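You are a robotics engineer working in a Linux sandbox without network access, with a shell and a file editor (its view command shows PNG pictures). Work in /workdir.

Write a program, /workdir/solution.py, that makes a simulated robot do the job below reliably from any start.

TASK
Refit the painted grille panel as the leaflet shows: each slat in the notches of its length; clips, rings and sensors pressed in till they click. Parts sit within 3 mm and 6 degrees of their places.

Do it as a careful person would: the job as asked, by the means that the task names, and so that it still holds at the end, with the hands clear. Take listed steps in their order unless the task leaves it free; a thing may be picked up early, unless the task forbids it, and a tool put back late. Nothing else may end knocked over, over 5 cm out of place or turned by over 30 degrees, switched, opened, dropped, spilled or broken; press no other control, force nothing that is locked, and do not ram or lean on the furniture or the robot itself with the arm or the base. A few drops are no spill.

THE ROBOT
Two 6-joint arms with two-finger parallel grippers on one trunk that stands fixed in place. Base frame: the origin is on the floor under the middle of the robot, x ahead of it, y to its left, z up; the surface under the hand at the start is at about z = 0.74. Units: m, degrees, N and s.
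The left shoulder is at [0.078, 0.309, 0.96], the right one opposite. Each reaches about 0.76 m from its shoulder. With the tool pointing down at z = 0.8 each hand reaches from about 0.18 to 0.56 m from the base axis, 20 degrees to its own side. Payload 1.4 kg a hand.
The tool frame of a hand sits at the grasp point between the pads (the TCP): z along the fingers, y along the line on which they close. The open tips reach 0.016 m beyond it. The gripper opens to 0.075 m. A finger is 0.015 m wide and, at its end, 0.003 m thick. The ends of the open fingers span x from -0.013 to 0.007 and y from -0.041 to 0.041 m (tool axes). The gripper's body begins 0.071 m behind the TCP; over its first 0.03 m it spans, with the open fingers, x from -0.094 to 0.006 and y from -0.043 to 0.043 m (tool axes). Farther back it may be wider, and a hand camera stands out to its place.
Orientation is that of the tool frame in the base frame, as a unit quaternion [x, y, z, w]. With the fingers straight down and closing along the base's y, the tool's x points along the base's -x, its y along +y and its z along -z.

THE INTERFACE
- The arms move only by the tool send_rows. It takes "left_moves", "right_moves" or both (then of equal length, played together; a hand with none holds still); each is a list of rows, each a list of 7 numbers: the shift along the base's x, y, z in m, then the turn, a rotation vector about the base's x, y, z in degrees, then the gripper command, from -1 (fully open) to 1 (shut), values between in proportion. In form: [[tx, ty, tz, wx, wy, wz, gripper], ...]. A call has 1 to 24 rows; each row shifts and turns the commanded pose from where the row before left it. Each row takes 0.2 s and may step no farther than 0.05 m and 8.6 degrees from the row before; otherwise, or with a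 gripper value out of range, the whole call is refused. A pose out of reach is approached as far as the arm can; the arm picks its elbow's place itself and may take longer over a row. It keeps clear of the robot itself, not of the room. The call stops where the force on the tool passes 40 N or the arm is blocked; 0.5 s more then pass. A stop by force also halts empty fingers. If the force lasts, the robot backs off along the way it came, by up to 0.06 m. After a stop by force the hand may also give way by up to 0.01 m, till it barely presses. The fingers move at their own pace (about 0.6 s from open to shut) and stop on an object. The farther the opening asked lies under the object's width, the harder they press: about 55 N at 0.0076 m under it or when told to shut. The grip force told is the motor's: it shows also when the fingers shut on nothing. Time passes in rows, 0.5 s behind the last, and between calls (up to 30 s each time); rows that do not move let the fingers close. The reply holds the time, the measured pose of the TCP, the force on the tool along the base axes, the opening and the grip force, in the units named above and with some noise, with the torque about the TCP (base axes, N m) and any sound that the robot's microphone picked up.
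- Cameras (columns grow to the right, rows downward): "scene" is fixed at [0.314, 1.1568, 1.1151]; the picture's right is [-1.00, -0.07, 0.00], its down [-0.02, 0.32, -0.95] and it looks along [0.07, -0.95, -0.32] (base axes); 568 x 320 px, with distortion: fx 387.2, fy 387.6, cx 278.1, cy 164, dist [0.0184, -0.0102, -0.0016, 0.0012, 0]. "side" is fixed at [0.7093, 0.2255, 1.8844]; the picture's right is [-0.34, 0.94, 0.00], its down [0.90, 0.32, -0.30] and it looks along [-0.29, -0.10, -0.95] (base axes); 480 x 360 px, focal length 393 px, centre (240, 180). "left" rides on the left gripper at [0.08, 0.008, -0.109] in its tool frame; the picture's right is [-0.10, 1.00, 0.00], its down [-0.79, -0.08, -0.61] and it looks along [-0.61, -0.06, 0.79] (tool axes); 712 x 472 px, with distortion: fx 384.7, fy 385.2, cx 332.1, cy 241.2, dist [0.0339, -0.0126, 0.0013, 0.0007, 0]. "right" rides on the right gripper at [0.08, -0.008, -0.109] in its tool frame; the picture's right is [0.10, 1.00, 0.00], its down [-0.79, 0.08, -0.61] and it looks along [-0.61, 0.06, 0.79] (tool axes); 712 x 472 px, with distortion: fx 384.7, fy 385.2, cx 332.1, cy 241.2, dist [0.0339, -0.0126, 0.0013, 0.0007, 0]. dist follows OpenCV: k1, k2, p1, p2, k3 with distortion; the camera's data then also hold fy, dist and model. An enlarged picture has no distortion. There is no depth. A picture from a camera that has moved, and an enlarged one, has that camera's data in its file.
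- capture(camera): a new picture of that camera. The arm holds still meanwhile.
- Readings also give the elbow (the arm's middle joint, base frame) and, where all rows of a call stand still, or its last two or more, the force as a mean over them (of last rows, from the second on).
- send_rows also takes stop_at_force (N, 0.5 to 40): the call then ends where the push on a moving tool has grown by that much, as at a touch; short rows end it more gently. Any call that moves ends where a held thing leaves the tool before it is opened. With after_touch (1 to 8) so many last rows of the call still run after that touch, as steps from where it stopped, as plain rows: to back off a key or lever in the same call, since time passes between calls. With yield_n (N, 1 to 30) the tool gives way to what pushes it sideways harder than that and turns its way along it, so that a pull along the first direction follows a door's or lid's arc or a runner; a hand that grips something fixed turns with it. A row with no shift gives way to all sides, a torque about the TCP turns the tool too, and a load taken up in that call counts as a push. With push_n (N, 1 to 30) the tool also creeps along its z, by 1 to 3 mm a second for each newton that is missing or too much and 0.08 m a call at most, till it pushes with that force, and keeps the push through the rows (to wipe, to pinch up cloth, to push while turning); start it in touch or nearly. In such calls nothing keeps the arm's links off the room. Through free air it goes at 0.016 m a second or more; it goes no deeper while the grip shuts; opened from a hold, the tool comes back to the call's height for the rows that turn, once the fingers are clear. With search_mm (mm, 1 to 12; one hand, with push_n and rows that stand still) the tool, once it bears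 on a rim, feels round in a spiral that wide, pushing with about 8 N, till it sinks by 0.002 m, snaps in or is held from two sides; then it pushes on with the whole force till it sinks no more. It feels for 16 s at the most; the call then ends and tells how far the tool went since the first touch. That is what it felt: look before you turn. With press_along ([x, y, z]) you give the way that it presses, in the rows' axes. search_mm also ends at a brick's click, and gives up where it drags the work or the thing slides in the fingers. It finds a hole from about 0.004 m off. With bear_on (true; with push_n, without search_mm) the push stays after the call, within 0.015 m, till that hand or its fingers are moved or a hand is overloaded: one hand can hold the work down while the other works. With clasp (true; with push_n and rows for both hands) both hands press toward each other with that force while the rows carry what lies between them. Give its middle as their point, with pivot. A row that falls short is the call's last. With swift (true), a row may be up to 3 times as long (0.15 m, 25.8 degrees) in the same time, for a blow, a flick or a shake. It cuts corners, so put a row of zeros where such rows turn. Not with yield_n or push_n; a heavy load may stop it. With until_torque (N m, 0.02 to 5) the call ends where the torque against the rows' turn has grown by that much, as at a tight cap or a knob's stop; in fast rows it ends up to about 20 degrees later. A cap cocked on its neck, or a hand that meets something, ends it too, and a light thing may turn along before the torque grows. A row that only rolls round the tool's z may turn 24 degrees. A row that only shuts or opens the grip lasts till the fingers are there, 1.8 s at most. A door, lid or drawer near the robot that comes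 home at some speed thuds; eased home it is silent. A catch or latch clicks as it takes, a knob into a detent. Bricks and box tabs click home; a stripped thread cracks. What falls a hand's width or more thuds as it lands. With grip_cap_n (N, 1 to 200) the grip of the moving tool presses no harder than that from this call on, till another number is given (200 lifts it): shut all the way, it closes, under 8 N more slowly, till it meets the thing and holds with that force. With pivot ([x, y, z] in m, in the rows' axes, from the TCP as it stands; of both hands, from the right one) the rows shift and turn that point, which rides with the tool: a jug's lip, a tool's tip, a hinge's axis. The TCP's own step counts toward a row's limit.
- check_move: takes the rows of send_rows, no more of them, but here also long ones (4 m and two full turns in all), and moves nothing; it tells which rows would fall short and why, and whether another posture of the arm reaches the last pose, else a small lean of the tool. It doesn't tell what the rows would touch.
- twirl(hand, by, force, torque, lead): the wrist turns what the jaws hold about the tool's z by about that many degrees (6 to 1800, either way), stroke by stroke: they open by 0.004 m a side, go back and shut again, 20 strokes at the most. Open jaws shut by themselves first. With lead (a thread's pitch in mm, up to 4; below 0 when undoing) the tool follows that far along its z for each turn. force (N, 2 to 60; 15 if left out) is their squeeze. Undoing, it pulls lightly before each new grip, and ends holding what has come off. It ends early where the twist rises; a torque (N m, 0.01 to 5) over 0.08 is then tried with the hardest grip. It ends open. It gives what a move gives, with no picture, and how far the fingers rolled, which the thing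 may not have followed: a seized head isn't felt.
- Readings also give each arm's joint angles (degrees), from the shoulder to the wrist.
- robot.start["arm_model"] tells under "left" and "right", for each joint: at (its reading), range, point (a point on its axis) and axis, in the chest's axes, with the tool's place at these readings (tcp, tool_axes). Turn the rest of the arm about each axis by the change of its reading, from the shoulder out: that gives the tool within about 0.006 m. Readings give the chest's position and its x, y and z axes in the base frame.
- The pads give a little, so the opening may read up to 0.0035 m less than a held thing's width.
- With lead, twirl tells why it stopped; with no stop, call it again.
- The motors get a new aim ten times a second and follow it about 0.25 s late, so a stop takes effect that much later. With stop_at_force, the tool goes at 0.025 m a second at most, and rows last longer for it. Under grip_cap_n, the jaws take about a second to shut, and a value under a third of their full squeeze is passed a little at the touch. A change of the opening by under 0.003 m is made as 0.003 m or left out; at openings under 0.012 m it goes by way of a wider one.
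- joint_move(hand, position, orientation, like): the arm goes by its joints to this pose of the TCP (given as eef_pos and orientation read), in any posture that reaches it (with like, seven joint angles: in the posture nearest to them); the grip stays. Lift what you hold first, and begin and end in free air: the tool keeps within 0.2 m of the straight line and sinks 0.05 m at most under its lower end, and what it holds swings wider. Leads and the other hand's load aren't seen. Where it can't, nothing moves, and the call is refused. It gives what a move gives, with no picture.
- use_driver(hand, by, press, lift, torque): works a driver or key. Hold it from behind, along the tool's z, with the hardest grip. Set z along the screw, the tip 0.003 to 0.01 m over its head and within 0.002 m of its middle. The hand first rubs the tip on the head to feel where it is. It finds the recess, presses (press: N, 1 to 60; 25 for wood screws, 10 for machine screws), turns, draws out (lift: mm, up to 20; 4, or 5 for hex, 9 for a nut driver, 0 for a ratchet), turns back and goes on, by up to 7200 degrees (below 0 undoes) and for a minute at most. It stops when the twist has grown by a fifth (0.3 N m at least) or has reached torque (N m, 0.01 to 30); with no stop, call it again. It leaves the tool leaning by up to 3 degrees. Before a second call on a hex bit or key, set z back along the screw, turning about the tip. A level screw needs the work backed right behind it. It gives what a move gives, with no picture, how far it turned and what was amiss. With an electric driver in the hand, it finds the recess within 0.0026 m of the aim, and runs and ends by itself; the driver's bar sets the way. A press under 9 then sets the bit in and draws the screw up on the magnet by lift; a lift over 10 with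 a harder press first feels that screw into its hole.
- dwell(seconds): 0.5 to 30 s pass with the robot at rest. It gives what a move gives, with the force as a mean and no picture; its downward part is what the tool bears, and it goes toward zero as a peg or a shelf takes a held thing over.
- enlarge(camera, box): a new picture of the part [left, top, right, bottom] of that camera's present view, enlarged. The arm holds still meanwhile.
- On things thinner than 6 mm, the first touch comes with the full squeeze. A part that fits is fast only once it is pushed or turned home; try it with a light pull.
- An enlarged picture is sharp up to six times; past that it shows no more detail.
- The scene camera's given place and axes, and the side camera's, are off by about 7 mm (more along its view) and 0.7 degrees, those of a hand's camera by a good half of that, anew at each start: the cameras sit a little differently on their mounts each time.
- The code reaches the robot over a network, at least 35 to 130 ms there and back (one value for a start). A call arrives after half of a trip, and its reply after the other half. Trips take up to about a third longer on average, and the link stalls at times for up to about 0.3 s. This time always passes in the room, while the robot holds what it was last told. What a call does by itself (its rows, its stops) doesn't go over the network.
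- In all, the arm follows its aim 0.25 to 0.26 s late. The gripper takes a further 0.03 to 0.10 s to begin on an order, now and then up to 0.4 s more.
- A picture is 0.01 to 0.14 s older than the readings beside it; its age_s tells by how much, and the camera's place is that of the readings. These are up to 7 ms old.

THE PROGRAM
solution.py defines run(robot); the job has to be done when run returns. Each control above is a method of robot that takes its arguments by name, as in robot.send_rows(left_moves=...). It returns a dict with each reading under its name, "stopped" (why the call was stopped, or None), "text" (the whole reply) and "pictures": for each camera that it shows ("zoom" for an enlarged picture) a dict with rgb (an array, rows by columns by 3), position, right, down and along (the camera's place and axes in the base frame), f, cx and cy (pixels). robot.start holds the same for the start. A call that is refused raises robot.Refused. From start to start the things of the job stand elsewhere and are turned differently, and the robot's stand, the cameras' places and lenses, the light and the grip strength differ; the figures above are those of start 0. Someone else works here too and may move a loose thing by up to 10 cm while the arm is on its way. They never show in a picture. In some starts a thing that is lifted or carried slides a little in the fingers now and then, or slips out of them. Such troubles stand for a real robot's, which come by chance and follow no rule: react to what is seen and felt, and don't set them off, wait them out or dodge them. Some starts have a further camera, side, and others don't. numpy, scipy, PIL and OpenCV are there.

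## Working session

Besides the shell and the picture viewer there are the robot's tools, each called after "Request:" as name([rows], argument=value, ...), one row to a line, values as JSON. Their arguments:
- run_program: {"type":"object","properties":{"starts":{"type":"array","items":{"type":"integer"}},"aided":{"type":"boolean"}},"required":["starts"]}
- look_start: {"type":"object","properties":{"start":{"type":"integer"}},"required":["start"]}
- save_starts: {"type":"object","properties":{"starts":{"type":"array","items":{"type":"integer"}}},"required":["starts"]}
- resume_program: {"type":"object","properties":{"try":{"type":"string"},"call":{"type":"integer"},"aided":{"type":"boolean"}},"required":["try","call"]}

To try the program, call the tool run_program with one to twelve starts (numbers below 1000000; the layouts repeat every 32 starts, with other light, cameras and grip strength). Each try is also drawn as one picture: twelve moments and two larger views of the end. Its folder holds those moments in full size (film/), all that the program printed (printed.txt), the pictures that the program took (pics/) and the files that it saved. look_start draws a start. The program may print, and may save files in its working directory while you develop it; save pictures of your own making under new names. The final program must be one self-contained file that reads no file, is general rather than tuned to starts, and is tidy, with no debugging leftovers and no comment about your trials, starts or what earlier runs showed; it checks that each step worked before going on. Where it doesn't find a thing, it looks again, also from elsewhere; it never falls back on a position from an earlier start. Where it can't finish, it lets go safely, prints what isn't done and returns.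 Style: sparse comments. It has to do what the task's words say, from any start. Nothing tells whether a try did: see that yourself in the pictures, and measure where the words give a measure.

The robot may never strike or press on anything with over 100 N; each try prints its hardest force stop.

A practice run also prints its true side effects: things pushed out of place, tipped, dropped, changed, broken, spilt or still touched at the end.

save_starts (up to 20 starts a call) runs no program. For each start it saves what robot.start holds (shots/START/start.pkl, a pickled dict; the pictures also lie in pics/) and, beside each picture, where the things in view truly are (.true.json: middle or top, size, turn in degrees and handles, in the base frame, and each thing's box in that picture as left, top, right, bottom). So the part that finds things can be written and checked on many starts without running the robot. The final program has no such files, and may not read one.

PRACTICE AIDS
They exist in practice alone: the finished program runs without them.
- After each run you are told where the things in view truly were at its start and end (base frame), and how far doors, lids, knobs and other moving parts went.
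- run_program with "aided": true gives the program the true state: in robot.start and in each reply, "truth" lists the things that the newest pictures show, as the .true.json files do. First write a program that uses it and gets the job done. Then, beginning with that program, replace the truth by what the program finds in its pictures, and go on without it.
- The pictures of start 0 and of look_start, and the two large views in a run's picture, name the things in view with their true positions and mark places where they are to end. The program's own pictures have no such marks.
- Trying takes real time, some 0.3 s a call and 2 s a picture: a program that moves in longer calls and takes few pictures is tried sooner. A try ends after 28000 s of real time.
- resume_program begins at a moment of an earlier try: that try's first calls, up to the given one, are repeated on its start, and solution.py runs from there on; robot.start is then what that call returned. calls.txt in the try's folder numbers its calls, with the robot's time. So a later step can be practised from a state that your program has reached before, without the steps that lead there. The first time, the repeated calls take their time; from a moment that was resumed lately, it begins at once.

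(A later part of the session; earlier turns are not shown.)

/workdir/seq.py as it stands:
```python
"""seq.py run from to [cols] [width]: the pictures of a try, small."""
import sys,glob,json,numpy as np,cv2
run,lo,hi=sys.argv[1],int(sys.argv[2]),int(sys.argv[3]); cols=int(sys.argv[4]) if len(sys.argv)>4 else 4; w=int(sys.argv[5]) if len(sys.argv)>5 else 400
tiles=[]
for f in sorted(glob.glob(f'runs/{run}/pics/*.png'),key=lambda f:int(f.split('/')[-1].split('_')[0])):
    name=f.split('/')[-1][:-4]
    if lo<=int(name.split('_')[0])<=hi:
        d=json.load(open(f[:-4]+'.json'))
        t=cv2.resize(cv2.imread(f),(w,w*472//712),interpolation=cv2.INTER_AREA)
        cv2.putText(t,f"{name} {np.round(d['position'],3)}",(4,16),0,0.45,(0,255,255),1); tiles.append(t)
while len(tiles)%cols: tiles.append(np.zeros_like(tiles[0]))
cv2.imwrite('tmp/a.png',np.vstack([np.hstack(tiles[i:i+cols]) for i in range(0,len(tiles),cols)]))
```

```bash
cd /workdir && ls runs/025_start216/pics | grep png | head -40 | tr '\n' ' '; python3 seq.py 025_start216 0 60 5 320; cat src/g_bench.py
```

```text
000_left.png 000_right.png 000_scene.png 000_side.png 006_left.png 009_left.png 013_left.png 015_left.png 018_left.png 022_left.png 025_left.png 027_left.png 030_left.png 032_left.png 035_left.png 037_left.png 040_left.png 044_left.png 046_left.png 049_left.png 053_left.png 056_left.png 058_left.png 061_left.png 063_left.png 066_left.png 068_left.png 071_left.png 073_left.png 079_right.png 081_right.png 084_right.png 086_right.png 090_right.png 092_right.png 095_right.png 098_right.png 1003_left.png 1005_left.png 101_right.png 

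# ---------------------------------------------------------------- what is known of the bench

class Bench:
    """The arms, and all that their cameras have shown."""

    def __init__(self, robot):
        chest = frame(robot.start["chest axes"], robot.start["chest position"])
        self.robot = robot
        self.calibration = Calibration({side: Chain(robot.start["arm_model"][side], chest) for side in ("left", "right")})
        self.arms = [Arm(robot, side, self.calibration) for side in ("left", "right")]
        self.parts = []
        self.refuted = []
        self.parked = set()
        self.leaflet = None
        self.blocks = []
        self.fixed = None
        self.table = None
        self.surveyed = self.fallen = False
        self.greys = {arm.side: [] for arm in self.arms}

    def from_base(self, T):
        return inv(self.calibration.panel()) @ T

    def fixtures(self):
        unknown = (box_shape((570, 950), (-250, 600), (740, 900)), self.from_base(np.eye(4)))
        return [(PANEL, np.eye(4)), (STAND, self.from_base(np.eye(4))), unknown if self.leaflet is None else (LEAFLET, self.leaflet)] + self.blocks

    def placed(self, but=None):
        return [(part.shape, part.T) for part in self.parts if part is not but]

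    def relief(self, but=None):
        if not self.surveyed:
            return Relief(self.fixtures() + [(box_shape((-750, 650), (-900, 900), (-30, 50)), np.eye(4))])
        if self.fixed is None:
            self.fixed = Relief(self.fixtures())
        return Relief(self.placed(but), self.fixed)

    def outline_of(self, arm):
        points = hand_points(arm.opening if arm.load is None else arm.width, arm.mount[:3, 3])
        if arm.load is None:
            return points
        load = apply(arm.hold, arm.load.shape.points)
        return np.vstack([points, np.c_[load, np.zeros(len(load))]])

    def travel(self, arm, goal, opening=0.0):
        for other in self.arms:
            if other is not arm:
                self.park(other)
        self.parked.discard(arm.side)
        self.follow(arm, goal, opening)

    def follow(self, arm, goal, opening=0.0):
        relief = self.relief(arm.load)
        depth = relief.depth(arm.tool[None], self.outline_of(arm), 2)[0]
        if depth > -3 * MM:
            arm.withdraw(raised(arm.tool, depth + 12 * MM))
        if arm.load is None:
            arm.opening = opening
        for _ in range(3):
            legs = route(arm, goal, self.outline_of(arm), relief)
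            if legs is None:
                break
            stopped = arm.send(arm.steps(legs))
            arm.error = np.zeros(6)
            miss = gap(arm.tool, goal)
            note("travel", arm.side, (goal[:3, 3] / MM).round(), "miss", (miss[:3] / MM).round(1), (miss[3:] / DEG).round(1), stopped)
            if norm(miss[:3]) < 15 * MM and norm(miss[3:]) < 6 * DEG:
                return
            note("SHORT", stopped)
            if stopped not in (None, "out of reach"):
                arm.move(raised(arm.tool, 30 * MM))
        arm.failures.append(goal)
        raise Trouble("the hand finds no clear way")

    def park(self, arm):
        if arm.side not in self.parked:
            outward = np.sign(arm.chain.base[1])
            self.follow(arm, self.calibration.tool(arm.side, np.array([55 * outward, -5, 95, 85, 0, 0]) * DEG))
            self.parked.add(arm.side)

    def look(self, arm):
        view = arm.look()
        if arm.load is not None:
            arm.load.T = arm.tool @ arm.hold
        view.located = self.locate(arm, view)
        self.greys[arm.side] += filter(None, [view.table_grey()])
        view.grey = np.median(self.greys[arm.side][-9:] or [view.grey])
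        return view

    def locate(self, arm, view):
        """Finds the panel in a view, which tells where the hand truly is and sharpens the calibration."""
        laden, others = copy.copy(view), self.placed(arm.load)
        if arm.load is not None:
            laden.riders = view.riders + [(arm.load.shape, inv(arm.mount) @ arm.hold)]
        cov = self.calibration.doubt(arm.side, arm.q)
        doubt = np.sqrt(np.trace(cov[:3, :3])) + 0.3 * np.sqrt(np.trace(cov[3:, 3:]))
        if doubt > 12 * MM:
            share, start = sight_panel(view, span(12 * DEG if self.calibration.views else np.pi, 3 * DEG))
            note("paint", round(share, 2))
            if share < 0.12:
                return False
            start = refine([laden], PANEL, start, 4 * cov, view.eye, others, ((16, 8), (12, 6)), np.eye(4)).T
            fit = pin_down([laden], PANEL, start, 4 * cov, view.eye, others, 0.8, np.eye(4), np.diag([3 * MM] * 3 + [0.7 * DEG] * 3) ** 2)
        else:
            fit = pin_down([laden], PANEL, np.eye(4), 4 * cov, view.eye, others, 0.8, guesses=2 * cov)
            if fit.count > 30 and fit.score < 0.85:
                cov = self.calibration.doubt(arm.side, arm.q, 0.8 * DEG)
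                wider = pin_down([laden], PANEL, np.eye(4), 4 * cov, view.eye, others, guesses=cov)
                note("wider", round(fit.score, 2), fit.count, round(wider.score, 2), wider.count)
                fit = wider if wider.score > fit.score + 0.06 and wider.count > 30 else fit
        note("locate", arm.side, "doubt", round(doubt / MM, 1), "score", round(fit.score, 2), fit.count, "off", (gap(view.T, inv(fit.T) @ view.T) / UNITS).round(2))
        if fit.count < 16 or fit.score < 0.7 + 0.004 * max(50 - fit.count, 0):
            return False
        view.T = inv(fit.T) @ view.T
        self.calibration.add(arm.side, arm.q, view.T, fit.cov)
        arm.error = gap(self.calibration.tool(arm.side, arm.q), view.T @ inv(arm.mount))
        return True

    def view_of(self, targets, distance, arms=None, unlike=(), axis=(0, 0, 0), steep=False):
        """A view of some points by the arm that has the best one, from another side (of axis) than the views in unlike."""
        for attempt in range(4):
            arm, T = self.viewpoint(np.reshape(targets, (-1, 3)), distance, arms or self.arms, unlike, axis, steep)
            try:
                self.travel(arm, T)
                return self.look(arm)
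            except Trouble:
                if attempt == 3:
                    raise

    def viewpoint(self, targets, distance, arms, unlike, axis, steep):
        relief, options = self.relief(), []
        across = np.eye(3) - np.outer(axis, axis)
        for arm in arms:
            poses, cost = viewpoints(arm, targets, distance, self.outline_of(arm), relief)
            cameras = poses @ arm.mount
            cost += 30 * steep * (1 - unit(cameras[:, :3, 3] - targets.mean(0))[:, 2])
            for view in unlike:
                turned = np.linalg.norm(gap(view.T, cameras)[:, 3:], axis=1)
                parallax = np.arccos(np.clip(unit((cameras[:, :3, 3] - targets.mean(0)) @ across) @ unit((view.eye - targets.mean(0)) @ across), -1, 1))
                cost = cost + 5 * np.maximum(1 - turned / (70 * DEG), 0) + 6 * np.maximum(1 - parallax / (35 * DEG), 0)
            options.append((cost.min() + 2 * (arm.side in self.parked), arm, poses[cost.argmin()]))
        cost, arm, T = min(options, key=lambda option: option[0])
        if not np.isfinite(cost):
            raise Trouble("no camera can be brought there")
        return arm, T

    def measure_mounts(self):
        for arm in self.arms:
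            picture = self.robot.start["pictures"][arm.side]
            for _ in range(3):
                mount, score = fit_fingers([View(picture, arm.nominal_mount)], arm.width)
                note("fingers", arm.side, round(score, 2), (gap(arm.nominal_mount, mount)[:3] / MM).round(1))
                if score > 0.7:
                    self.calibration.mounts[arm.side] = mount
                    break
                arm.move(shift(0.03, 0, 0.01) @ arm.tool)
                picture = arm.picture()
            arm.grip(0)

    def find_panel(self):
        for x, y in ((0.48, 0.15), (0.48, 0.4), (0.48, -0.1), (0.33, 0.15), (0.6, 0.15)):
            view = self.view_of(self.from_base(shift(x, y, 0.76))[:3, 3], 0.38, self.arms[:1] if y > 0 else self.arms[1:])
            if view.located:
                return view
        raise Trouble("the panel can't be found")

    def sweep(self, known):
        """Tool poses for each arm which, with the known views, show the whole table within reach."""
        x, y = grid(np.arange(0.18, 0.8, 0.03), np.arange(-0.51, 0.79, 0.03)).T
        cells = self.from_base(shift(x, y, 0.75))[np.hypot(x - 0.06, np.abs(y) - 0.3) < 0.76, :3, 3]
        relief = self.relief()
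        cells = cells[Relief(self.fixtures()).height(cells) < TABLE + 10 * MM]
        wanted = np.ones(len(cells)) - sum(sharpness(view, view.T[None], cells)[0] for view in known)
        azimuth, out, z, yaw, tilt = grid(span(66 * DEG, 11 * DEG), (0.26, 0.34, 0.42, 0.48), (-0.03, 0.03, 0.08), span(108 * DEG, 27 * DEG), span(15 * DEG, 15 * DEG)).T
        options, gains = [], []
        for arm in self.arms:
            poses = self.from_base(shift(*arm.chain.base) @ spin(azimuth) @ shift(out, 0, z) @ tool_turn(yaw, tilt))
            poses = poses[strain(arm, poses) < 1]
            poses = poses[relief.depth(poses, self.outline_of(arm), 3) < -20 * MM]
            options += [(arm, T) for T in poses]
            sample = arm.view(arm.lens)
            gains += [sharpness(sample, batch @ arm.mount, cells) for batch in batches(poses, 200)]
        gains, chosen = np.vstack(gains), []
        while len(chosen) < 20:
            worth = np.minimum(gains, np.maximum(wanted, 0)) @ np.maximum(wanted, 0)
            if worth.max() < 2:
                break
            chosen.append(options[worth.argmax()])
            wanted = wanted - gains[worth.argmax()]
        return chosen

    def calibrate(self, arm):
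        near = np.sign(arm.base[1]) * (0.05 if arm.side == "left" else 0.14)
        views = []
        while sum(view.located for view in views) < 4 and len(views) < 8:
            views.append(self.view_of((0, near, 0), (0.33, 0.3, 0.24, 0.3)[len(views) % 4], [arm], views))
        return views

    def look_ahead(self, arm):
        """Views of the far side of the table, till one shows the leaflet."""
        views = []
        for aside, tilt in ((0, 15), (0.05, 25), (-0.05, 8)):
            self.travel(arm, self.from_base(shift(0.42, self.calibration.values[1] + aside, 0.93) @ tool_turn(0, tilt * DEG)))
            views.append(self.look(arm))
            self.leaflet = find_leaflet(views[-1])
            if self.leaflet is not None:
                break
        return views

    def visit(self, arm, poses):
        views = []
        while poses:
            apart = np.abs(self.calibration.angles(arm.side, np.array(poses))[0] - arm.q).max(1)
            with contextlib.suppress(Trouble):
                self.travel(arm, poses.pop(apart.argmin()))
                views.append(self.look(arm))
        return views

    def survey(self):
        self.measure_mounts()
        self.scan([self.find_panel()] + self.calibrate(self.arms[0]) + self.look_ahead(self.arms[0]))
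        sure = [part.corners[:, :2] for part in self.parts if part.score > 0.7]
        self.table = ConvexHull(np.vstack(sure + [PANEL.hull[:, :2]])).equations

    def scan(self, views, fallen=()):
        """Adds to some views till they show the whole table, and takes stock of what lies on it."""
        stations = self.sweep(views)
        for arm in self.arms:
            if sum(side == arm.side for side, *_ in self.calibration.views) < 3:
                views += self.calibrate(arm)
            views += self.visit(arm, [T for owner, T in stations if owner is arm])
        for view in views:
            if not view.located:
                view.T = self.calibration.tool(*view.source) @ self.calibration.mount(view.source[0])
        corners = self.from_base(shift(*grid((0.15, 0.8), (-0.53, 0.8), [0]).T))[:, :2, 3]
        self.blocks, self.fixed = [], None
        evidence = Evidence(views, corners.min(0), corners.max(0), TABLE, self.fixtures())
        self.blocks = evidence.blocks()
        for part in self.parts:
            part.score *= 1 if part.astray else 0.6
        self.take_stock(find_parts(views, evidence, [family for family in FAMILIES if self.lacking(family)], self.fixtures(), fallen))
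        self.surveyed = True
        keep("survey%d" % _REC.n, dict(views=[pack(v) for v in views], values=self.calibration.values, mounts=self.calibration.mounts))

    def lacking(self, family):
        return sum(len(kind.seats) for kind in family) - sum(part.kind in family and part.seat is not None for part in self.parts)

    def loose(self, family):
        return [part for part in self.parts if part.kind in family and part.seat is None]

    def refutations(self, part):
        alike = [other for other in self.refuted if other.kind.width == part.kind.width and abs(other.T[2, 2] - part.T[2, 2]) < 0.5]
        return sum(overlap(part, other) > 0.6 for other in alike)

    def take_stock(self, found):
        """Adds newly seen parts, and keeps the surest of each family. What a close look has refuted counts for less."""
        for part in found:
            part.score *= (0.85 if part.score > 0.7 else 0.6) ** self.refutations(part)
        seated = [part for part in self.parts if part.seat is not None]
        loose = distinct(found + self.loose(KINDS))
        self.parts = seated + [part for family in FAMILIES for part in [part for part in loose if part.kind in family][:self.lacking(family)]]
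        note("stock", [(part.kind.name[:9], round(float(part.score), 2), *(part.middle[:2] / MM).round().astype(int).tolist()) for part in self.loose(KINDS)])
```

View /workdir/tmp/a.png

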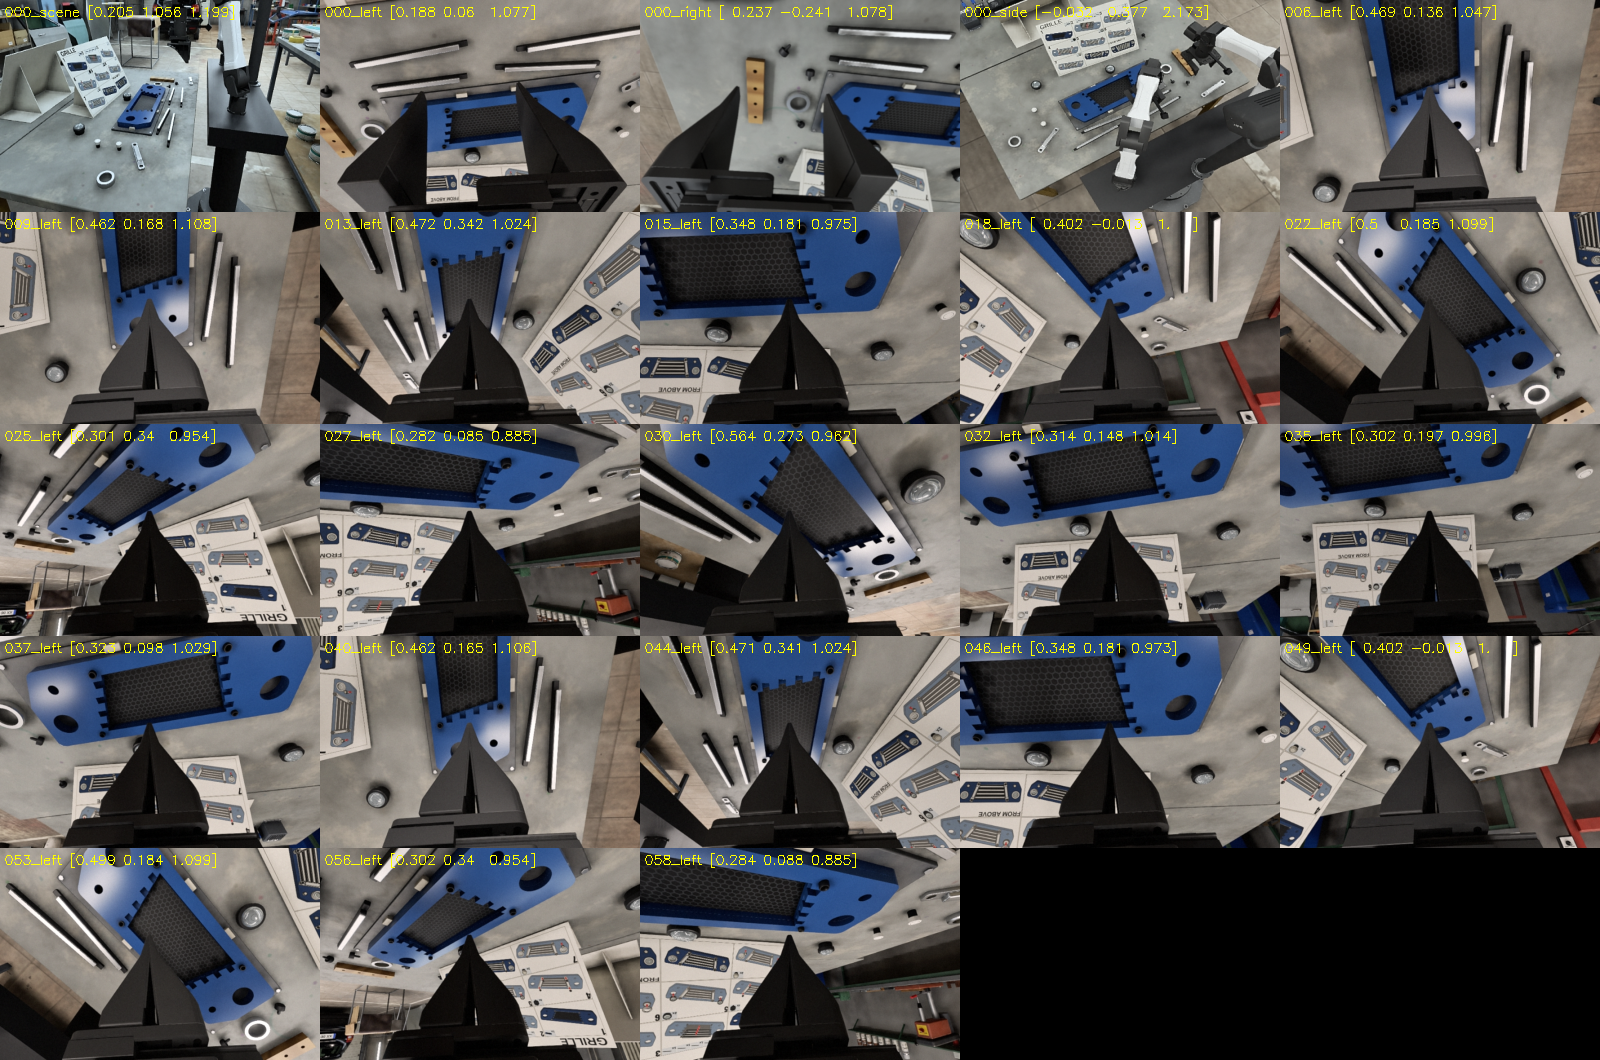

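```bash
cd /workdir && cat src/e_arm.py | sed -n 1,270p; grep -n "def sight_panel" -A42 src/d_search.py
```

```text
# ---------------------------------------------------------------- kinematics and its calibration

class Chain:
    """An arm's kinematics, for many poses at once. Angles: azimuth, shoulder, elbow, wrist pitch, wrist swing, roll."""

    def __init__(self, model, chest):
        joints = [k for k, (low, high) in enumerate(model["range"]) if high > low]
        points = apply(chest, np.array(model["point"])[joints])
        axes = unit(np.array(model["axis"])[joints] @ chest[:3, :3].T)
        tool = chest @ frame(model["tool_axes"], model["tcp"])
        wrist = points[5] + axes[5] * ((points[4] - points[5]) @ axes[5])
        self.base = np.r_[points[0, :2], points[1, 2]]
        self.offset = norm(points[1] - self.base)
        self.links = np.array([norm(points[2] - points[1]), norm(points[3] - points[2]), norm(wrist - points[3])])
        self.wrist = apply(inv(tool), wrist)
        at = self.angles(tool)[0]
        turned = self.pose(at + 0.01 * np.eye(6))
        signs = np.sign([gap(tool, T)[3:] @ axis for T, axis in zip(turned, axes)])
        spans = (np.array(model["range"])[joints] - np.array(model["at"])[joints, None]) * DEG
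        self.limits = np.sort(at[:, None] + signs[:, None] * spans, 1)

    def joints(self, q):
        """Where the elbow, the wrist's pitch joint and the wrist's middle are."""
        pitch = np.cumsum(q[..., 1:4], -1)
        out, up = self.offset + np.cumsum(self.links * np.sin(pitch), -1), np.cumsum(self.links * np.cos(pitch), -1)
        return self.base + np.stack([out * np.cos(q[..., :1]), out * np.sin(q[..., :1]), up], -1)

    def pose(self, q):
        T = turn(2, q[..., 0]) @ turn(1, q[..., 1:4].sum(-1)) @ turn(0, q[..., 4]) @ turn(2, q[..., 5])
        T[..., :3, 3] = self.joints(q)[..., 2, :] - T[..., :3, :3] @ self.wrist
        return T

    def angles(self, T):
        """The angles for poses, or for the nearest ones in reach, and by how much those fall short."""
        wrist = T[..., :3, 3] + T[..., :3, :3] @ self.wrist - self.base
        azimuth = np.arctan2(wrist[..., 1], wrist[..., 0])
        M = turn(2, -azimuth) @ T
        pitch = np.arctan2(M[..., 0, 2], M[..., 2, 2]) % (2 * np.pi)
        upper, fore, last = self.links
        out = np.hypot(wrist[..., 0], wrist[..., 1]) - self.offset - last * np.sin(pitch)
        up = wrist[..., 2] - last * np.cos(pitch)
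        longest = np.sqrt(upper ** 2 + fore ** 2 + 2 * upper * fore * np.cos(4 * DEG))
        length = np.minimum(np.hypot(out, up), longest)
        elbow = np.arccos(np.clip((length ** 2 - upper ** 2 - fore ** 2) / (2 * upper * fore), -1, 1))
        shoulder = np.arctan2(out, up) - np.arctan2(fore * np.sin(elbow), upper + fore * np.cos(elbow))
        swing, roll = -np.arcsin(np.clip(M[..., 1, 2], -1, 1)), np.arctan2(M[..., 1, 0], M[..., 1, 1])
        return np.stack([azimuth, shoulder, elbow, pitch - shoulder - elbow, swing, roll], -1), np.hypot(out, up) - length

    def slack(self, q):
        """How far the joint that is nearest to its limit is from it; a straight elbow counts as a limit."""
        return np.minimum(np.minimum(q - self.limits[:, 0], self.limits[:, 1] - q).min(-1), q[..., 2] - 10 * DEG)


UNMODELLED = np.diag([(0.7 * MM) ** 2] * 3 + [(0.13 * DEG) ** 2] * 3)


def weight_moments(q):
    lean = np.sin(np.cumsum(q[..., 1:4], -1)) * (0.76, 0.47, 0.15)
    return np.cumsum(lean[..., ::-1], -1)[..., ::-1]


class Calibration:
    """Where the panel stands, and each arm's joint offsets, sag and camera mount, fitted to all views of the panel."""

    def __init__(self, chains):
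        self.chains = chains
        self.slots = {side: slice(6 + 15 * k, 21 + 15 * k) for k, side in enumerate(chains)}
        self.mounts = {}
        self.views = []
        self.prior = np.r_[0.5, 0.15, 0.77, 0, 0, 0, np.zeros(30)]
        arm = np.r_[[2 * DEG] * 6, [0.8 * DEG] * 3, [0.7 * MM] * 3, [0.25 * DEG] * 3]
        self.sigma = np.r_[0.3, 0.3, 3 * MM, 0.1 * DEG, 0.1 * DEG, 20 * DEG, arm, arm]
        self.values = self.prior.copy()
        self.spread = np.diag(self.sigma)

    def panel(self, values=None):
        return nudge(np.eye(4), (self.values if values is None else values)[:6])

    def mount(self, side, values=None):
        """The camera's pose in the tool frame. It is only turned about the fingertips, which so stay where they are seen."""
        own = (self.values if values is None else values)[self.slots[side]]
        return moved(self.mounts[side], np.r_[0, 0, 0, own[12:]], 15 * MM * UP)

    def offsets(self, side, q, values=None):
        own = (self.values if values is None else values)[self.slots[side]]
        result = np.zeros(q.shape) + own[:6]
        result[..., 1:4] += own[6:9] * weight_moments(q)
        return result

    def tool(self, side, q, values=None):
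        """The true pose in the world for angles as they are read."""
        own = (self.values if values is None else values)[self.slots[side]]
        return inv(self.panel(values)) @ self.chains[side].pose(q + self.offsets(side, q, values)) @ shift(*own[9:12])

    def angles(self, side, T):
        q, short = self.chains[side].angles(self.panel() @ T @ shift(*-self.values[self.slots[side]][9:12]))
        return q - self.offsets(side, q - self.offsets(side, q)), short

    def misses(self, values):
        result = np.zeros((len(self.views), 6))
        for side in self.mounts:
            own = [k for k, view in enumerate(self.views) if view[0] == side]
            if own:
                q, seen, weights = (np.array([self.views[k][column] for k in own]) for column in (1, 2, 3))
                model = self.tool(side, q, values) @ self.mount(side, values)
                result[own] = (weights @ gap(model, seen)[..., None])[..., 0]
        return result

    def add(self, side, q, camera, cov):
        self.views.append((side, q, camera, np.linalg.inv(np.linalg.cholesky(cov + UNMODELLED))))
        for attempt in range(3):
            misses = self.misses(self.values)
            trust = 1 / np.sqrt(1 + (misses ** 2).sum(1, keepdims=True) / (40 if attempt else 4000))
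            J = np.array([((self.misses(self.values + step) - misses) * trust).ravel() * 1e3 for step in np.diag(self.sigma) / 1e3]).T
            pull = J.T @ (misses * trust).ravel() + (self.values - self.prior) / self.sigma
            cov = np.linalg.inv(J.T @ J + np.eye(len(pull)))
            self.values = self.values - self.sigma * (cov @ pull)
        self.spread = self.sigma[:, None] * np.linalg.cholesky(cov)

    def doubt(self, side, q, play=0.0):
        """The covariance of the camera's pose as it is reckoned for these angles, if each has so much play."""
        poses = [self.tool(side, q, values) @ self.mount(side, values) for values in self.values + self.spread.T / 100]
        poses += list(self.tool(side, q + play / 100 * np.eye(6)) @ self.mount(side))
        J = gap(self.tool(side, q) @ self.mount(side), np.array(poses)) * 100
        return J.T @ J + UNMODELLED


# ---------------------------------------------------------------- an arm

OPEN = 75 * MM


class Trouble(Exception):
    """A step didn't go as planned."""


class Gone(Trouble):
    """A part is no longer where it was."""

    def __init__(self, part, why):
        super().__init__(f"a {part.kind.name} {why}")
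        self.part = part


class Arm:
    """Moves in the world's frame. Rows always start from the pose as read, so each move also mends the last one's error."""

    def __init__(self, robot, side, calibration):
        self.robot, self.side, self.calibration = robot, side, calibration
        self.chain = calibration.chains[side]
        self.take(robot.start)
        self.opening = self.width
        self.lens = robot.start["pictures"][side]
        self.nominal_mount = inv(self.read) @ camera_pose(self.lens)
        calibration.mounts[side] = self.nominal_mount
        self.error = np.zeros(6)
        self.clicked = False
        self.load, self.hold, self.origin = None, None, None
        self.failures = []

    def take(self, reply):
        self.read = pose(Rotation.from_quat(reply[self.side + "_orientation"]).as_matrix(), reply[self.side + "_eef_pos"])
        self.q = self.chain.angles(self.read)[0]
        self.width = reply[self.side + "_gripper_width"]
        self.force = np.array(reply[self.side + "_contact_force"])

    @property
    def mount(self):
        return self.calibration.mount(self.side)

    @property
    def tool(self):
        return nudge(self.calibration.tool(self.side, self.q), self.error)

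    @property
    def base(self):
        return apply(inv(self.calibration.panel()), self.chain.base)

    def reach(self, poses):
        return np.linalg.norm(poses[:, :2, 3] - self.base[:2], axis=1)

    def send(self, steps, **options):
        """Plays steps (shift, turn) as rows. Returns why they were stopped, or None."""
        grip = float(np.clip(1 - 2 * self.opening / OPEN, -1, 1))
        rows = [[*map(float, step[:3]), *map(float, step[3:] / DEG), grip] for step in np.asarray(steps, float)]
        for batch in batches(rows, 24):
            try:
                reply = self.robot.send_rows(**{self.side + "_moves": batch}, **options)
            except self.robot.Refused as refusal:
                raise Trouble(f"a move was refused: {refusal}")
            self.take(reply)
            self.clicked |= any(sound in str(reply.get("heard")) for sound in ("snap", "click"))
            if "heard" in reply:  # dev
                note("heard", reply["heard"])
            if self.load is not None:
                self.load.T = self.tool @ self.hold
                if self.width < 3 * MM or "left the tool" in str(reply["stopped"]):
                    part, self.load = self.load, None
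                    raise Gone(part, "slipped out of the fingers")
            if reply["stopped"] or "out of reach" in reply["text"]:
                note("stopped", reply["stopped"])
                return reply["stopped"] or "out of reach"
        return None

    def readings(self, poses):
        return self.chain.pose(self.calibration.angles(self.side, np.array([nudge(T, -self.error) for T in poses]))[0])

    def steps(self, legs, pace=35 * MM):
        """Steps along legs of poses, with a halt between one leg and the next. A load is carried gently."""
        steps, here = [], self.read
        pace, swing = (pace, 7 * DEG) if self.load is None else (min(pace, 18 * MM), 4.5 * DEG)
        for leg in legs:
            aims = np.concatenate([[here], self.readings(leg)])
            moves = gap(aims[:-1], aims[1:])
            times = np.r_[0, np.cumsum(np.maximum(np.linalg.norm(moves[:, :3], axis=1) / pace, np.linalg.norm(moves[:, 3:], axis=1) / swing) + 1e-6)]
            marks = np.interp(np.linspace(0, times[-1], int(np.ceil(times[-1])) + 1), times, np.arange(len(aims)))
            index = np.minimum(marks.astype(int), len(moves) - 1)
            aims = np.array([nudge(aims[k], (mark - k) * moves[k]) for k, mark in zip(index, marks)])
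            steps += [np.zeros(6)] * bool(steps) + list(gap(aims[:-1], aims[1:]))
            here = aims[-1]
        return steps

    def move(self, *poses, pace=35 * MM, **options):
        return self.send(self.steps([[T] for T in poses], pace), **options)

    def trace(self, poses):
        """A row for each pose after the first, which stands for the present command. For moves in contact."""
        aims = self.readings(poses)
        return self.send(gap(aims[:-1], aims[1:]))

    def press(self, force):
        return self.send(np.zeros((4, 6)), push_n=force, press_along=[0, 0, -1])

    def settle(self, T, within=0.5 * MM, lever=0.06, tries=4):
        """Moves to T and mends what the joints' friction leaves over. An angle counts as its arc at lever."""
        for _ in range(tries):
            miss = gap(self.tool, T)
            if norm(miss[:3]) < within and norm(miss[3:]) * lever < within:
                break
            if self.move(T):
                raise Trouble("the hand was stopped on its way")

    def withdraw(self, T):
        """Moves out of contact to T. After a push the command lies deep under the hand, so this may take several moves."""
        for _ in range(4):
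            if self.move(T, pace=10 * MM) == "out of reach" or norm(gap(self.tool, T)[:3]) < 4 * MM:
                break

    def grip(self, opening):
        self.opening = min(opening, OPEN)
        self.send([np.zeros(6)])

    def picture(self):
        return self.robot.capture(camera=self.side)["pictures"][self.side]

    def view(self, picture):
        view = View(picture, self.tool @ self.mount, [(hand_shape(self.width), inv(self.mount))])
        view.source = self.side, self.q
        return view

    def look(self):
        picture = self.picture()
        self.read = camera_pose(picture) @ inv(self.nominal_mount)
        self.q = self.chain.angles(self.read)[0]
        return self.view(picture)
32:def sight_panel(view, turns):
33-    """Where the panel is by its paint alone, and the share of the paint that shows there."""
34-    top = Overhead(view, (-0.45, -0.6), (0.45, 0.6), 4 * MM)
35-    rgb, seen = top.layer(0)
36-    paint = (blueness(rgb) - 0.4) * seen
37-    u, v = np.meshgrid(span(236, 4), span(236, 4))
38-    found = []
39-    for a in turns:
40-        x, y = u * np.cos(a) + v * np.sin(a), np.abs(v * np.cos(a) - u * np.sin(a))
41-        face = (np.abs(x) < 75) & (y < np.minimum(220, 231 + 0.55 * x)) & ((np.abs(x) > 53) | (y > 98 + x / 4)) & (np.hypot(x - 22, y - 181) > 21)
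42-        match = cv2.filter2D(paint.astype(np.float32), -1, face / (0.6 * face.sum()), borderType=cv2.BORDER_CONSTANT)
43-        k = match.argmax()
44-        found.append((match.flat[k], shift(top.x.flat[k], top.y.flat[k]) @ spin(a)))
45-    return max(found, key=lambda item: item[0])
46-
47-
48-def fit_fingers(views, width):
49-    """The camera's true pose in the tool frame, from views that are placed in that frame."""
50-    hand, view = hand_shape(width), views[0]
51-    offsets = grid(span(14 * MM, 0.7 * MM), span(14 * MM, 0.7 * MM), span(8 * MM, 4 * MM)) @ view.T[:3, :3].T
52-    poses = shift(*offsets.T)
53-    start = poses[edge_scores(view, hand, np.eye(4), poses).argmax()]
54-    fit = refine(views, hand, start, [5 * MM] * 3 + [0.25 * DEG] * 3, view.eye, rounds=((6, 3), (5, 2), (3, 1), (3, 0.6)), anchor=np.eye(4))
55-    return inv(fit.T) @ view.T, fit.score
56-
57-
58-def find_leaflet(view):
59-    steps = grid(span(0.1, 4 * MM), span(0.2, 5 * MM), [0], [0], [0], span(8 * DEG, 2 * DEG))
60-    others, fits = [(PANEL, np.eye(4))], []
61-    for yaw in (-17 * DEG, 0, 17 * DEG):
62-        T = shift(0.2, 0, TABLE) @ spin(yaw)
63-        poses = nudged(T, steps, T[:3, 3])
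64-        T = poses[edge_scores(view, LEAFLET, T, poses, others, 3).argmax()]
65-        fits.append(refine([view], LEAFLET, T, (0.02, 0.02, 0.001, 0.002, 0.03, 0.1), T[:3, 3], others, ((8, 4), (5, 2), (3, 1))))
66-    best = max(fits, key=lambda fit: fit.score * (fit.count > 25))
67-    return best.T if best.score > 0.5 and best.count > 25 else None
68-
69-
70-class Evidence:
71-    """What several views show on level planes over a patch of table or panel: edges by direction, and tones."""
72-
73-    STEP, LEVELS, RIM = 2 * MM, np.array([6, 11, 15, 21, 26]) * MM, 66
74-    DARK, LIGHT, WHITE, WOOD = 8, 9, 10, 11
```

```bash
cd /workdir && cat src/c_vision.py; cat replay.py | head -60; head -12 runs/025_start216/calls.txt | cut -c1-200
```

```text
# ---------------------------------------------------------------- pictures and model fitting

LINEAR = ((np.arange(256) / 255) ** 2.2).astype(np.float32)


def camera_pose(picture):
    return frame([picture["right"], picture["down"], picture["along"]], picture["position"])


@functools.lru_cache(4)
def linear_light(view):
    return cv2.GaussianBlur(LINEAR[view.rgb], (0, 0), 0.7)


@functools.lru_cache(3)
def edge_maps(view, spread):
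    """How well each pixel lies on an edge: 16 maps by the way it brightens, then 8 by direction alone."""
    tone = cv2.GaussianBlur(view.rgb.astype(np.float32), (0, 0), 0.9)
    gx, gy = cv2.Sobel(tone, -1, 1, 0, scale=1 / 8), cv2.Sobel(tone, -1, 0, 1, scale=1 / 8)
    red = gx[..., 0] ** 2 + gy[..., 0] ** 2 > gx[..., 2] ** 2 + gy[..., 2] ** 2
    gx, gy = np.where(red, gx[..., 0], gx[..., 2]), np.where(red, gy[..., 0], gy[..., 2])
    size, angle = cv2.cartToPolar(gx, gy)
    size = np.maximum(size - 0.9 * cv2.blur(size, (7, 7)), 0) ** 2
    strength = (255 * size / (size + 1.5)).astype(np.uint8)
    way = (angle * (64 / np.pi) + 0.5).astype(np.uint8) & 127
    table = np.zeros(256, np.uint8)
    kernel = cv2.getStructuringElement(cv2.MORPH_ELLIPSE, (2 * spread + 1,) * 2)
    maps = []
    for k in range(16):
        table[:128] = 255 * np.clip((32 - np.abs(wrap(np.arange(128) * 360 / 128 - 22.5 * k, 360))) / 16, 0, 1)
        agree = cv2.multiply(cv2.LUT(way, table), strength, scale=1 / 255)
        maps.append(cv2.blur(cv2.dilate(agree, kernel), (3, 3)))
    return np.array(maps + [np.maximum(maps[k], maps[k + 8]) for k in range(8)])


def map_index(normals, signs):
    way = np.round(np.arctan2(normals[..., 1], normals[..., 0]) * 8 / np.pi).astype(int)
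    return np.where(signs == 0, 16 + way % 8, (way + 8 * (signs < 0)) % 16)


class View:
    """A picture, where it was taken from (T), and the shapes that ride with the camera."""

    def __init__(self, picture, T, riders=(), grey=150.0):
        self.rgb = np.ascontiguousarray(picture["rgb"], np.uint8)
        self.T = T
        self.riders = list(riders)
        self.f = np.array([picture["f"], picture.get("fy", picture["f"])], float)
        self.centre = np.array([picture["cx"], picture["cy"]], float) - 0.5
        self.dist = np.array(picture.get("dist", np.zeros(5)), float)
        self.size = np.array(self.rgb.shape[1::-1])
        self.open = None
        self.grey = grey
        self.located, self.source = False, None

    @property
    def eye(self):
        return self.T[:3, 3]

    def project(self, points):
        local = (points - self.eye) @ self.T[:3, :3]
        depth = np.maximum(local[..., 2], 1e-3)
        x, y = local[..., 0] / depth, local[..., 1] / depth
        k1, k2, p1, p2, k3 = self.dist[:5]
        r = np.minimum(x * x + y * y, 2.0)
        gain = 1 + r * (k1 + r * (k2 + r * k3))
        return np.stack([x * gain + 2 * p1 * x * y + p2 * np.minimum(r + 2 * x * x, 6),
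                         y * gain + p1 * np.minimum(r + 2 * y * y, 6) + 2 * p2 * x * y], -1) * self.f + self.centre

    def inside(self, uv, margin=4):
        return ((uv >= margin) & (uv <= self.size - 1 - margin)).all(-1)

    def hand(self):
        return [(shape, self.T @ T) for shape, T in self.riders]

    def sample(self, image, uv, *layer):
        uv = np.clip(uv + 0.5, 0, self.size - 1).astype(np.int32)
        return image[(*layer, uv[..., 1], uv[..., 0])]

    def sees(self, uv):
        """Whether these pixels are in the picture and not hidden by the hand."""
        if self.open is None:
            self.open = np.ones(self.rgb.shape[:2], np.uint8)
            for shape, T in self.hand():
                for corners in shape.corners:
                    cv2.fillConvexPoly(self.open, cv2.convexHull(self.project(apply(T, corners)).astype(np.int32)), 0)
            self.open = cv2.erode(self.open, np.ones((9, 9), np.uint8))
        return self.inside(uv) & (self.sample(self.open, uv) > 0)

    def table_grey(self):
        """How bright the bare table is in this view, or None if little of it shows."""
        uv = self.project(np.c_[grid(span(0.22, 0.015), span(0.5, 0.015)), np.full(31 * 67, TABLE)])
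        rgb = self.sample(self.rgb, uv[self.sees(uv)]).astype(float).reshape(-1, 3)
        level = rgb.max(1)[(np.ptp(rgb, axis=1) < 0.25 * rgb.max(1)) & (rgb.max(1) > 70)]
        return float(np.median(level)) if len(level) > 100 else None

    def darkness(self, rgb, light=1.0):
        return np.clip((0.66 - rgb.max(-1) / (light * self.grey)) / 0.22, 0, 1)

    def whiteness(self, rgb, light=1.0):
        return np.clip((rgb.mean(-1) / (light * self.grey) - 0.95) / 0.2, 0, 1)

    def edges_across(self, uv, normals, signs, reach):
        """Offsets and strengths of the three clearest edges along each normal."""
        steps = np.arange(-reach - 1, reach + 1.01, 0.5)
        line = uv[:, None] + steps[None, :, None] * normals[:, None]
        profile = 0
        for aside in (-1.2, 0, 1.2):
            at = (line + aside * normals[:, None, ::-1] * (1, -1)).astype(np.float32)
            profile = profile + cv2.remap(linear_light(self), at[..., 0], at[..., 1], cv2.INTER_CUBIC, borderMode=cv2.BORDER_REPLICATE) / 3
        slope = profile[:, 2:] - profile[:, :-2]
        size = np.where(slope.sum(2) * signs[:, None] < 0, 0, np.sqrt((slope ** 2).sum(2)))
        a, b, c = size[:, :-2], size[:, 1:-1], size[:, 2:]
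        offset = steps[2:-2] + 0.25 * (a - c) / np.minimum(a - 2 * b + c, -1e-9)
        strength = np.sqrt(((116 * slope[:, 1:-1] / (np.maximum(profile[:, 2:-2], 0) + 0.004) ** 0.55) ** 2).mean(2))
        strength = np.where((b > a) & (b >= c) & (strength > 1.5), strength, 0)
        best = np.argsort(-strength, 1)[:, :3]
        return np.clip(np.take_along_axis(offset, best, 1), -99, 99), np.take_along_axis(strength, best, 1)


def outline(view, shape, T, others=(), margin=1.2 * MM):
    """The edge points of a shape that the view should show: points, tangents, and which side is the brighter.
    The panel is the world's frame, so the other things move with it."""
    points, tangents = apply(T, shape.edges[:, :3]), shape.edges[:, 3:6] @ T[:3, :3].T
    out, bulge = shape.edges[:, 6:9] @ T[:3, :3].T, shape.edges[:, 9]
    to_eye = view.eye - points
    square = to_eye - tangents * (to_eye * tangents).sum(1)[:, None]
    across = unit(np.cross(tangents, square))
    facing = (across * out).sum(1)
    k = np.minimum(np.abs(bulge) / np.maximum(np.linalg.norm(square, axis=1), 1e-6), 1)
    points = points + across * (bulge * np.where(facing < 0, -1, 1) * np.sqrt(1 - k * k))[:, None] + unit(square) * (np.abs(bulge) * k)[:, None]
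    keep = view.inside(view.project(points)) & (np.linalg.norm(square, axis=1) > 0.2 * np.linalg.norm(to_eye, axis=1)) & (k < 0.9)
    keep &= (bulge == 0) | ~out.any(1) | (np.abs(facing) > 0.98)
    points, tangents, across = points[keep], tangents[keep], across[keep]
    if not len(points):
        return points, tangents, np.zeros(0)
    if shape is PANEL:
        others = [(other, T @ place) for other, place in others]
    scene = Scene([(shape, T)] + list(others) + view.hand())
    distance = np.linalg.norm(points - view.eye, axis=1)
    depth = scene.cast(view.eye, unit(points - view.eye), np.where(scene.owners == 0, -0.3 * MM, margin))[0]
    seen = depth > distance - 3 * margin
    aside = across * np.maximum(0.8 * MM, 1.3 * distance / view.f[0])[:, None]
    dark = (scene.cast(view.eye, unit(np.vstack([points + aside, points - aside]) - view.eye))[1] == DARK).reshape(2, -1)
    seen &= ~dark.all(0)
    return points[seen], tangents[seen], (dark[1].astype(float) - dark[0])[seen]


def image_edges(view, points, tangents):
    uv = view.project(points)
    along = unit(view.project(points + 1e-4 * tangents) - uv)
    return uv, along[:, ::-1] * (-1, 1)


def sensitivity(view, points, normals, pivot):
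    """Pixels along each normal for a step of the shape about pivot."""
    local = (points - view.eye) @ view.T[:3, :3]
    g = np.c_[normals, -(normals * local[:, :2]).sum(1) / local[:, 2]] * view.f[0] / local[:, 2:] @ view.T[:3, :3].T
    return np.c_[g, np.cross(points - pivot, g)]


def moved(T, step, pivot):
    return nudge(shift(*pivot), step) @ shift(*-pivot) @ T


class Fit:
    """A fitted pose, the share of its edges that were found, and its covariance about the pivot."""

    def __init__(self, T, score=0.0, count=0, cov=None):
        self.T, self.score, self.count = T, score, count
        self.cov = np.eye(6) if cov is None else cov


def grid(*axes):
    return np.stack(np.meshgrid(*axes, indexing="ij"), -1).reshape(-1, len(axes))


def span(reach, step):
    return np.arange(-round(reach / step), round(reach / step) + 1) * step


def edge_scores(view, shape, T, poses, others=(), spread=2):
    """For many poses near T, how well the shape's edges lie on those of the picture."""
    points, tangents, signs = outline(view, shape, T, others)
    if len(points) < 8:
        return np.zeros(len(poses))
    some = np.unique(np.linspace(0, len(points) - 1, 80).astype(int))
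    index = map_index(image_edges(view, points[some], tangents[some])[1], signs[some])
    points, maps = apply(inv(T), points[some]), edge_maps(view, spread)
    return np.concatenate([view.sample(maps, view.project(apply(batch, points)), index).mean(1) for batch in batches(poses)]) / 255


def batches(items, size=2000):
    return [items[k:k + size] for k in range(0, len(items), size)]


def nudged(T, steps, pivot):
    """T for each of many steps about pivot."""
    moves = shift(*(steps[:, :3] + pivot).T)
    moves[:, :3, :3] = Rotation.from_rotvec(steps[:, 3:]).as_matrix()
    return moves @ shift(*-pivot) @ T


def refine(views, shape, T, sigma, pivot=None, others=(), rounds=((5, 2.0), (3, 1.0), (3, 0.6)), anchor=None):
    """Pulls the shape's edges onto the pictures'. sigma (6 values or a covariance) holds it near anchor."""
    anchor = T if anchor is None else anchor
    pivot = apply(anchor, shape.middle) if pivot is None else pivot
    held = np.linalg.inv(np.diag(np.square(sigma)) if np.ndim(sigma) == 1 else sigma)
    local = apply(inv(anchor), pivot)
    for reach, width in rounds:
        centre = apply(T, local)
        rows = []
        for view in views:
            points, tangents, signs = outline(view, shape, T, others)
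            if len(points):
                uv, normals = image_edges(view, points, tangents)
                rows.append((sensitivity(view, points, normals, centre), *view.edges_across(uv, normals, signs, reach)))
        if sum(len(row[0]) for row in rows) < 8:
            return Fit(T)
        J, offsets, strengths = (np.vstack(column) for column in zip(*rows))
        merit = strengths ** 2 / (strengths ** 2 + 9) * (strengths / (strengths.max(1, keepdims=True) + 1e-6)) ** 0.3
        away = gap(anchor @ shift(*local), T @ shift(*local))
        step, each = np.zeros(6), np.arange(len(J))
        for _ in range(7):
            match = merit / (1 + ((offsets - (J @ step)[:, None]) / (1.5 * width)) ** 2) ** 2
            pick = match.argmax(1)
            weight = match[each, pick] / width ** 2
            known = J.T @ (J * weight[:, None]) + held
            step = np.linalg.solve(known, J.T @ (weight * offsets[each, pick]) - held @ away)
        T = moved(T, step, centre)
    close = np.abs(offsets - (J @ step)[:, None]) < 1.0
    return Fit(T, float((close * merit).max(1).mean()), len(J), np.linalg.inv(known))


SCATTER = np.random.default_rng(0).normal(size=(4000, 6))


def pin_down(views, shape, T, cov, pivot, others=(), enough=0.85, anchor=None, guesses=None):
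    """Like refine, but from further guesses as long as the fit is poor."""
    anchor = T if anchor is None else anchor
    rounds = ((8, 4), (5, 2), (3, 1), (3, 0.6))
    best = refine(views, shape, T, cov, pivot, others, rounds, anchor)
    if best.score < enough and best.count:
        poses = nudged(T, SCATTER @ np.linalg.cholesky(cov if guesses is None else guesses).T, pivot)
        for k in np.argsort(-sum(edge_scores(view, shape, T, poses, others, 3) for view in views))[:5]:
            fit = refine(views, shape, poses[k], cov, pivot, others, rounds, anchor)
            best = fit if fit.score > best.score and fit.count > 0.6 * best.count else best
            if best.score >= enough:
                break
    return best


def scatter(T, sigma):
    """The covariance, in the world's axes, of errors whose sizes are given along and about the axes of T."""
    spread = np.kron(np.eye(2), T[:3, :3]) * sigma
    return spread @ spread.T


def rays_round(view, shape, T):
    """Pixels all over a shape and close round it, and their rays."""
    low, high = shape.hull.min(0) - 4 * MM, shape.hull.max(0) + 4 * MM
    points = apply(T, low + (high - low) * np.random.default_rng(0).random((500, 3)))
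    return view.project(points), unit(points - view.eye)


def contrast(view, shape, T, others):
    """The share of a dark shape that shows against lighter things behind it, less the share that should and doesn't."""
    uv, rays = rays_round(view, shape, T)
    scene, behind = Scene([(shape, T)] + others + view.hand()), Scene(others)
    front = view.inside(uv, 1) & (scene.cast(view.eye, rays, np.where(scene.owners == 0, -MM, MM))[2] == 0)
    telling = front & (behind.cast(view.eye, rays, np.where(behind.tones == DARK, MM, -MM))[1] != DARK)
    rgb = view.sample(view.rgb, uv[telling]).astype(float)
    return (2 * view.darkness(rgb) * colourless(rgb) - 1).sum() / (front.sum() + 20)


def colourless(rgb):
    return np.ptp(rgb, axis=1) < 0.3 * rgb.max(1) + 12


def likeness(view, shape, T, others=()):
    """How well the picture is dark, white or neither where the shape says so, and the share of it that is in sight."""
    uv, rays = rays_round(view, shape, T)
    scene = Scene([(shape, T)] + list(others) + view.hand())
    blur = max(0.6 * MM, 1.2 * norm(T[:3, 3] - view.eye) / view.f[0])
    _, tone, owner = scene.cast(view.eye, rays, np.where(scene.owners == 0, -blur, blur))
    _, outer_tone, outer_owner = scene.cast(view.eye, rays, blur)
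    whole = Scene([(shape, T)]).cast(view.eye, rays, -blur)[2] == 0
    shown = view.inside(uv, 1)
    rgb = view.sample(view.rgb, uv).astype(float)
    sure, beside = shown & (owner == 0) & (tone == outer_tone), shown & (outer_owner < 0)
    light = np.clip(np.percentile(rgb[beside].max(1), 40) / view.grey, 0.4, 1) if beside.sum() > 5 else 0.8
    dark, grey = view.darkness(rgb, light), colourless(rgb)
    result = 1.0
    for where, match, enough in ((sure & (tone == DARK), view.darkness(rgb) * grey, 0.8), (sure & (tone == WHITE), view.whiteness(rgb, light), 0.6),
                                 (sure & (tone == CHROME), (1 - dark) * grey, 0.6), (beside, 1 - dark, 0.7)):
        if where.sum() > 5:
            result *= min(match[where].mean() / enough, 1)
    return result, (shown & (owner == 0)).sum() / max(whole.sum(), 1)
"""replay.py run: plays the run's own solution.py against its recorded replies, to get its log back."""
import sys,os,pickle,glob,cv2,numpy as np
folder=os.path.abspath('runs/'+sys.argv[1]); f=open(folder+'/calls.pkl','rb'); C=[]
while True:
    try: C.append(pickle.load(f))
    except EOFError: break
PICS=sorted((f for f in glob.glob(folder+'/pics/*.png') if '/000_' not in f),key=lambda f:int(os.path.basename(f).split('_')[0]))
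assert len(PICS)==sum(c[0]=='capture' for c in C),len(PICS)
class Robot:
    class Refused(Exception): pass
    start=C[0][2]; n=0
    def __getattr__(self,name):
        def call(**k):
            self.n+=1; nm,kk,r=C[self.n]; assert nm==name,(self.n,nm,name)
            for c,p in r['pictures'].items():
                if name=='capture': p['rgb']=cv2.imread(PICS.pop(0))[:,:,::-1].copy()
            return r
        return call
d='/workdir/tmp/re_'+sys.argv[1]; os.makedirs(d,exist_ok=True); os.chdir(d)
src=open(folder+'/solution.py').read().replace('print("[%d %.0fs]"','__import__("builtins").print("[%d %.0fs]"').replace('_pickle.dump(thing, open(name + ".pkl", "wb"))','pass')
g={'__name__':'sol'}; exec(compile(src,'sol','exec'),g)
try: g['run'](Robot())
finally: os.system(f'cp log.txt {folder}/log.txt')
1 1.3 s send_rows
2 2.5 s send_rows
3 5.1 s send_rows
4 8.6 s send_rows
5 8.7 s capture
6 10.7 s send_rows
7 10.8 s capture
8 16.8 s send_rows
9 17.8 s send_rows
10 17.9 s capture
11 21.6 s send_rows
12 21.7 s capture
```

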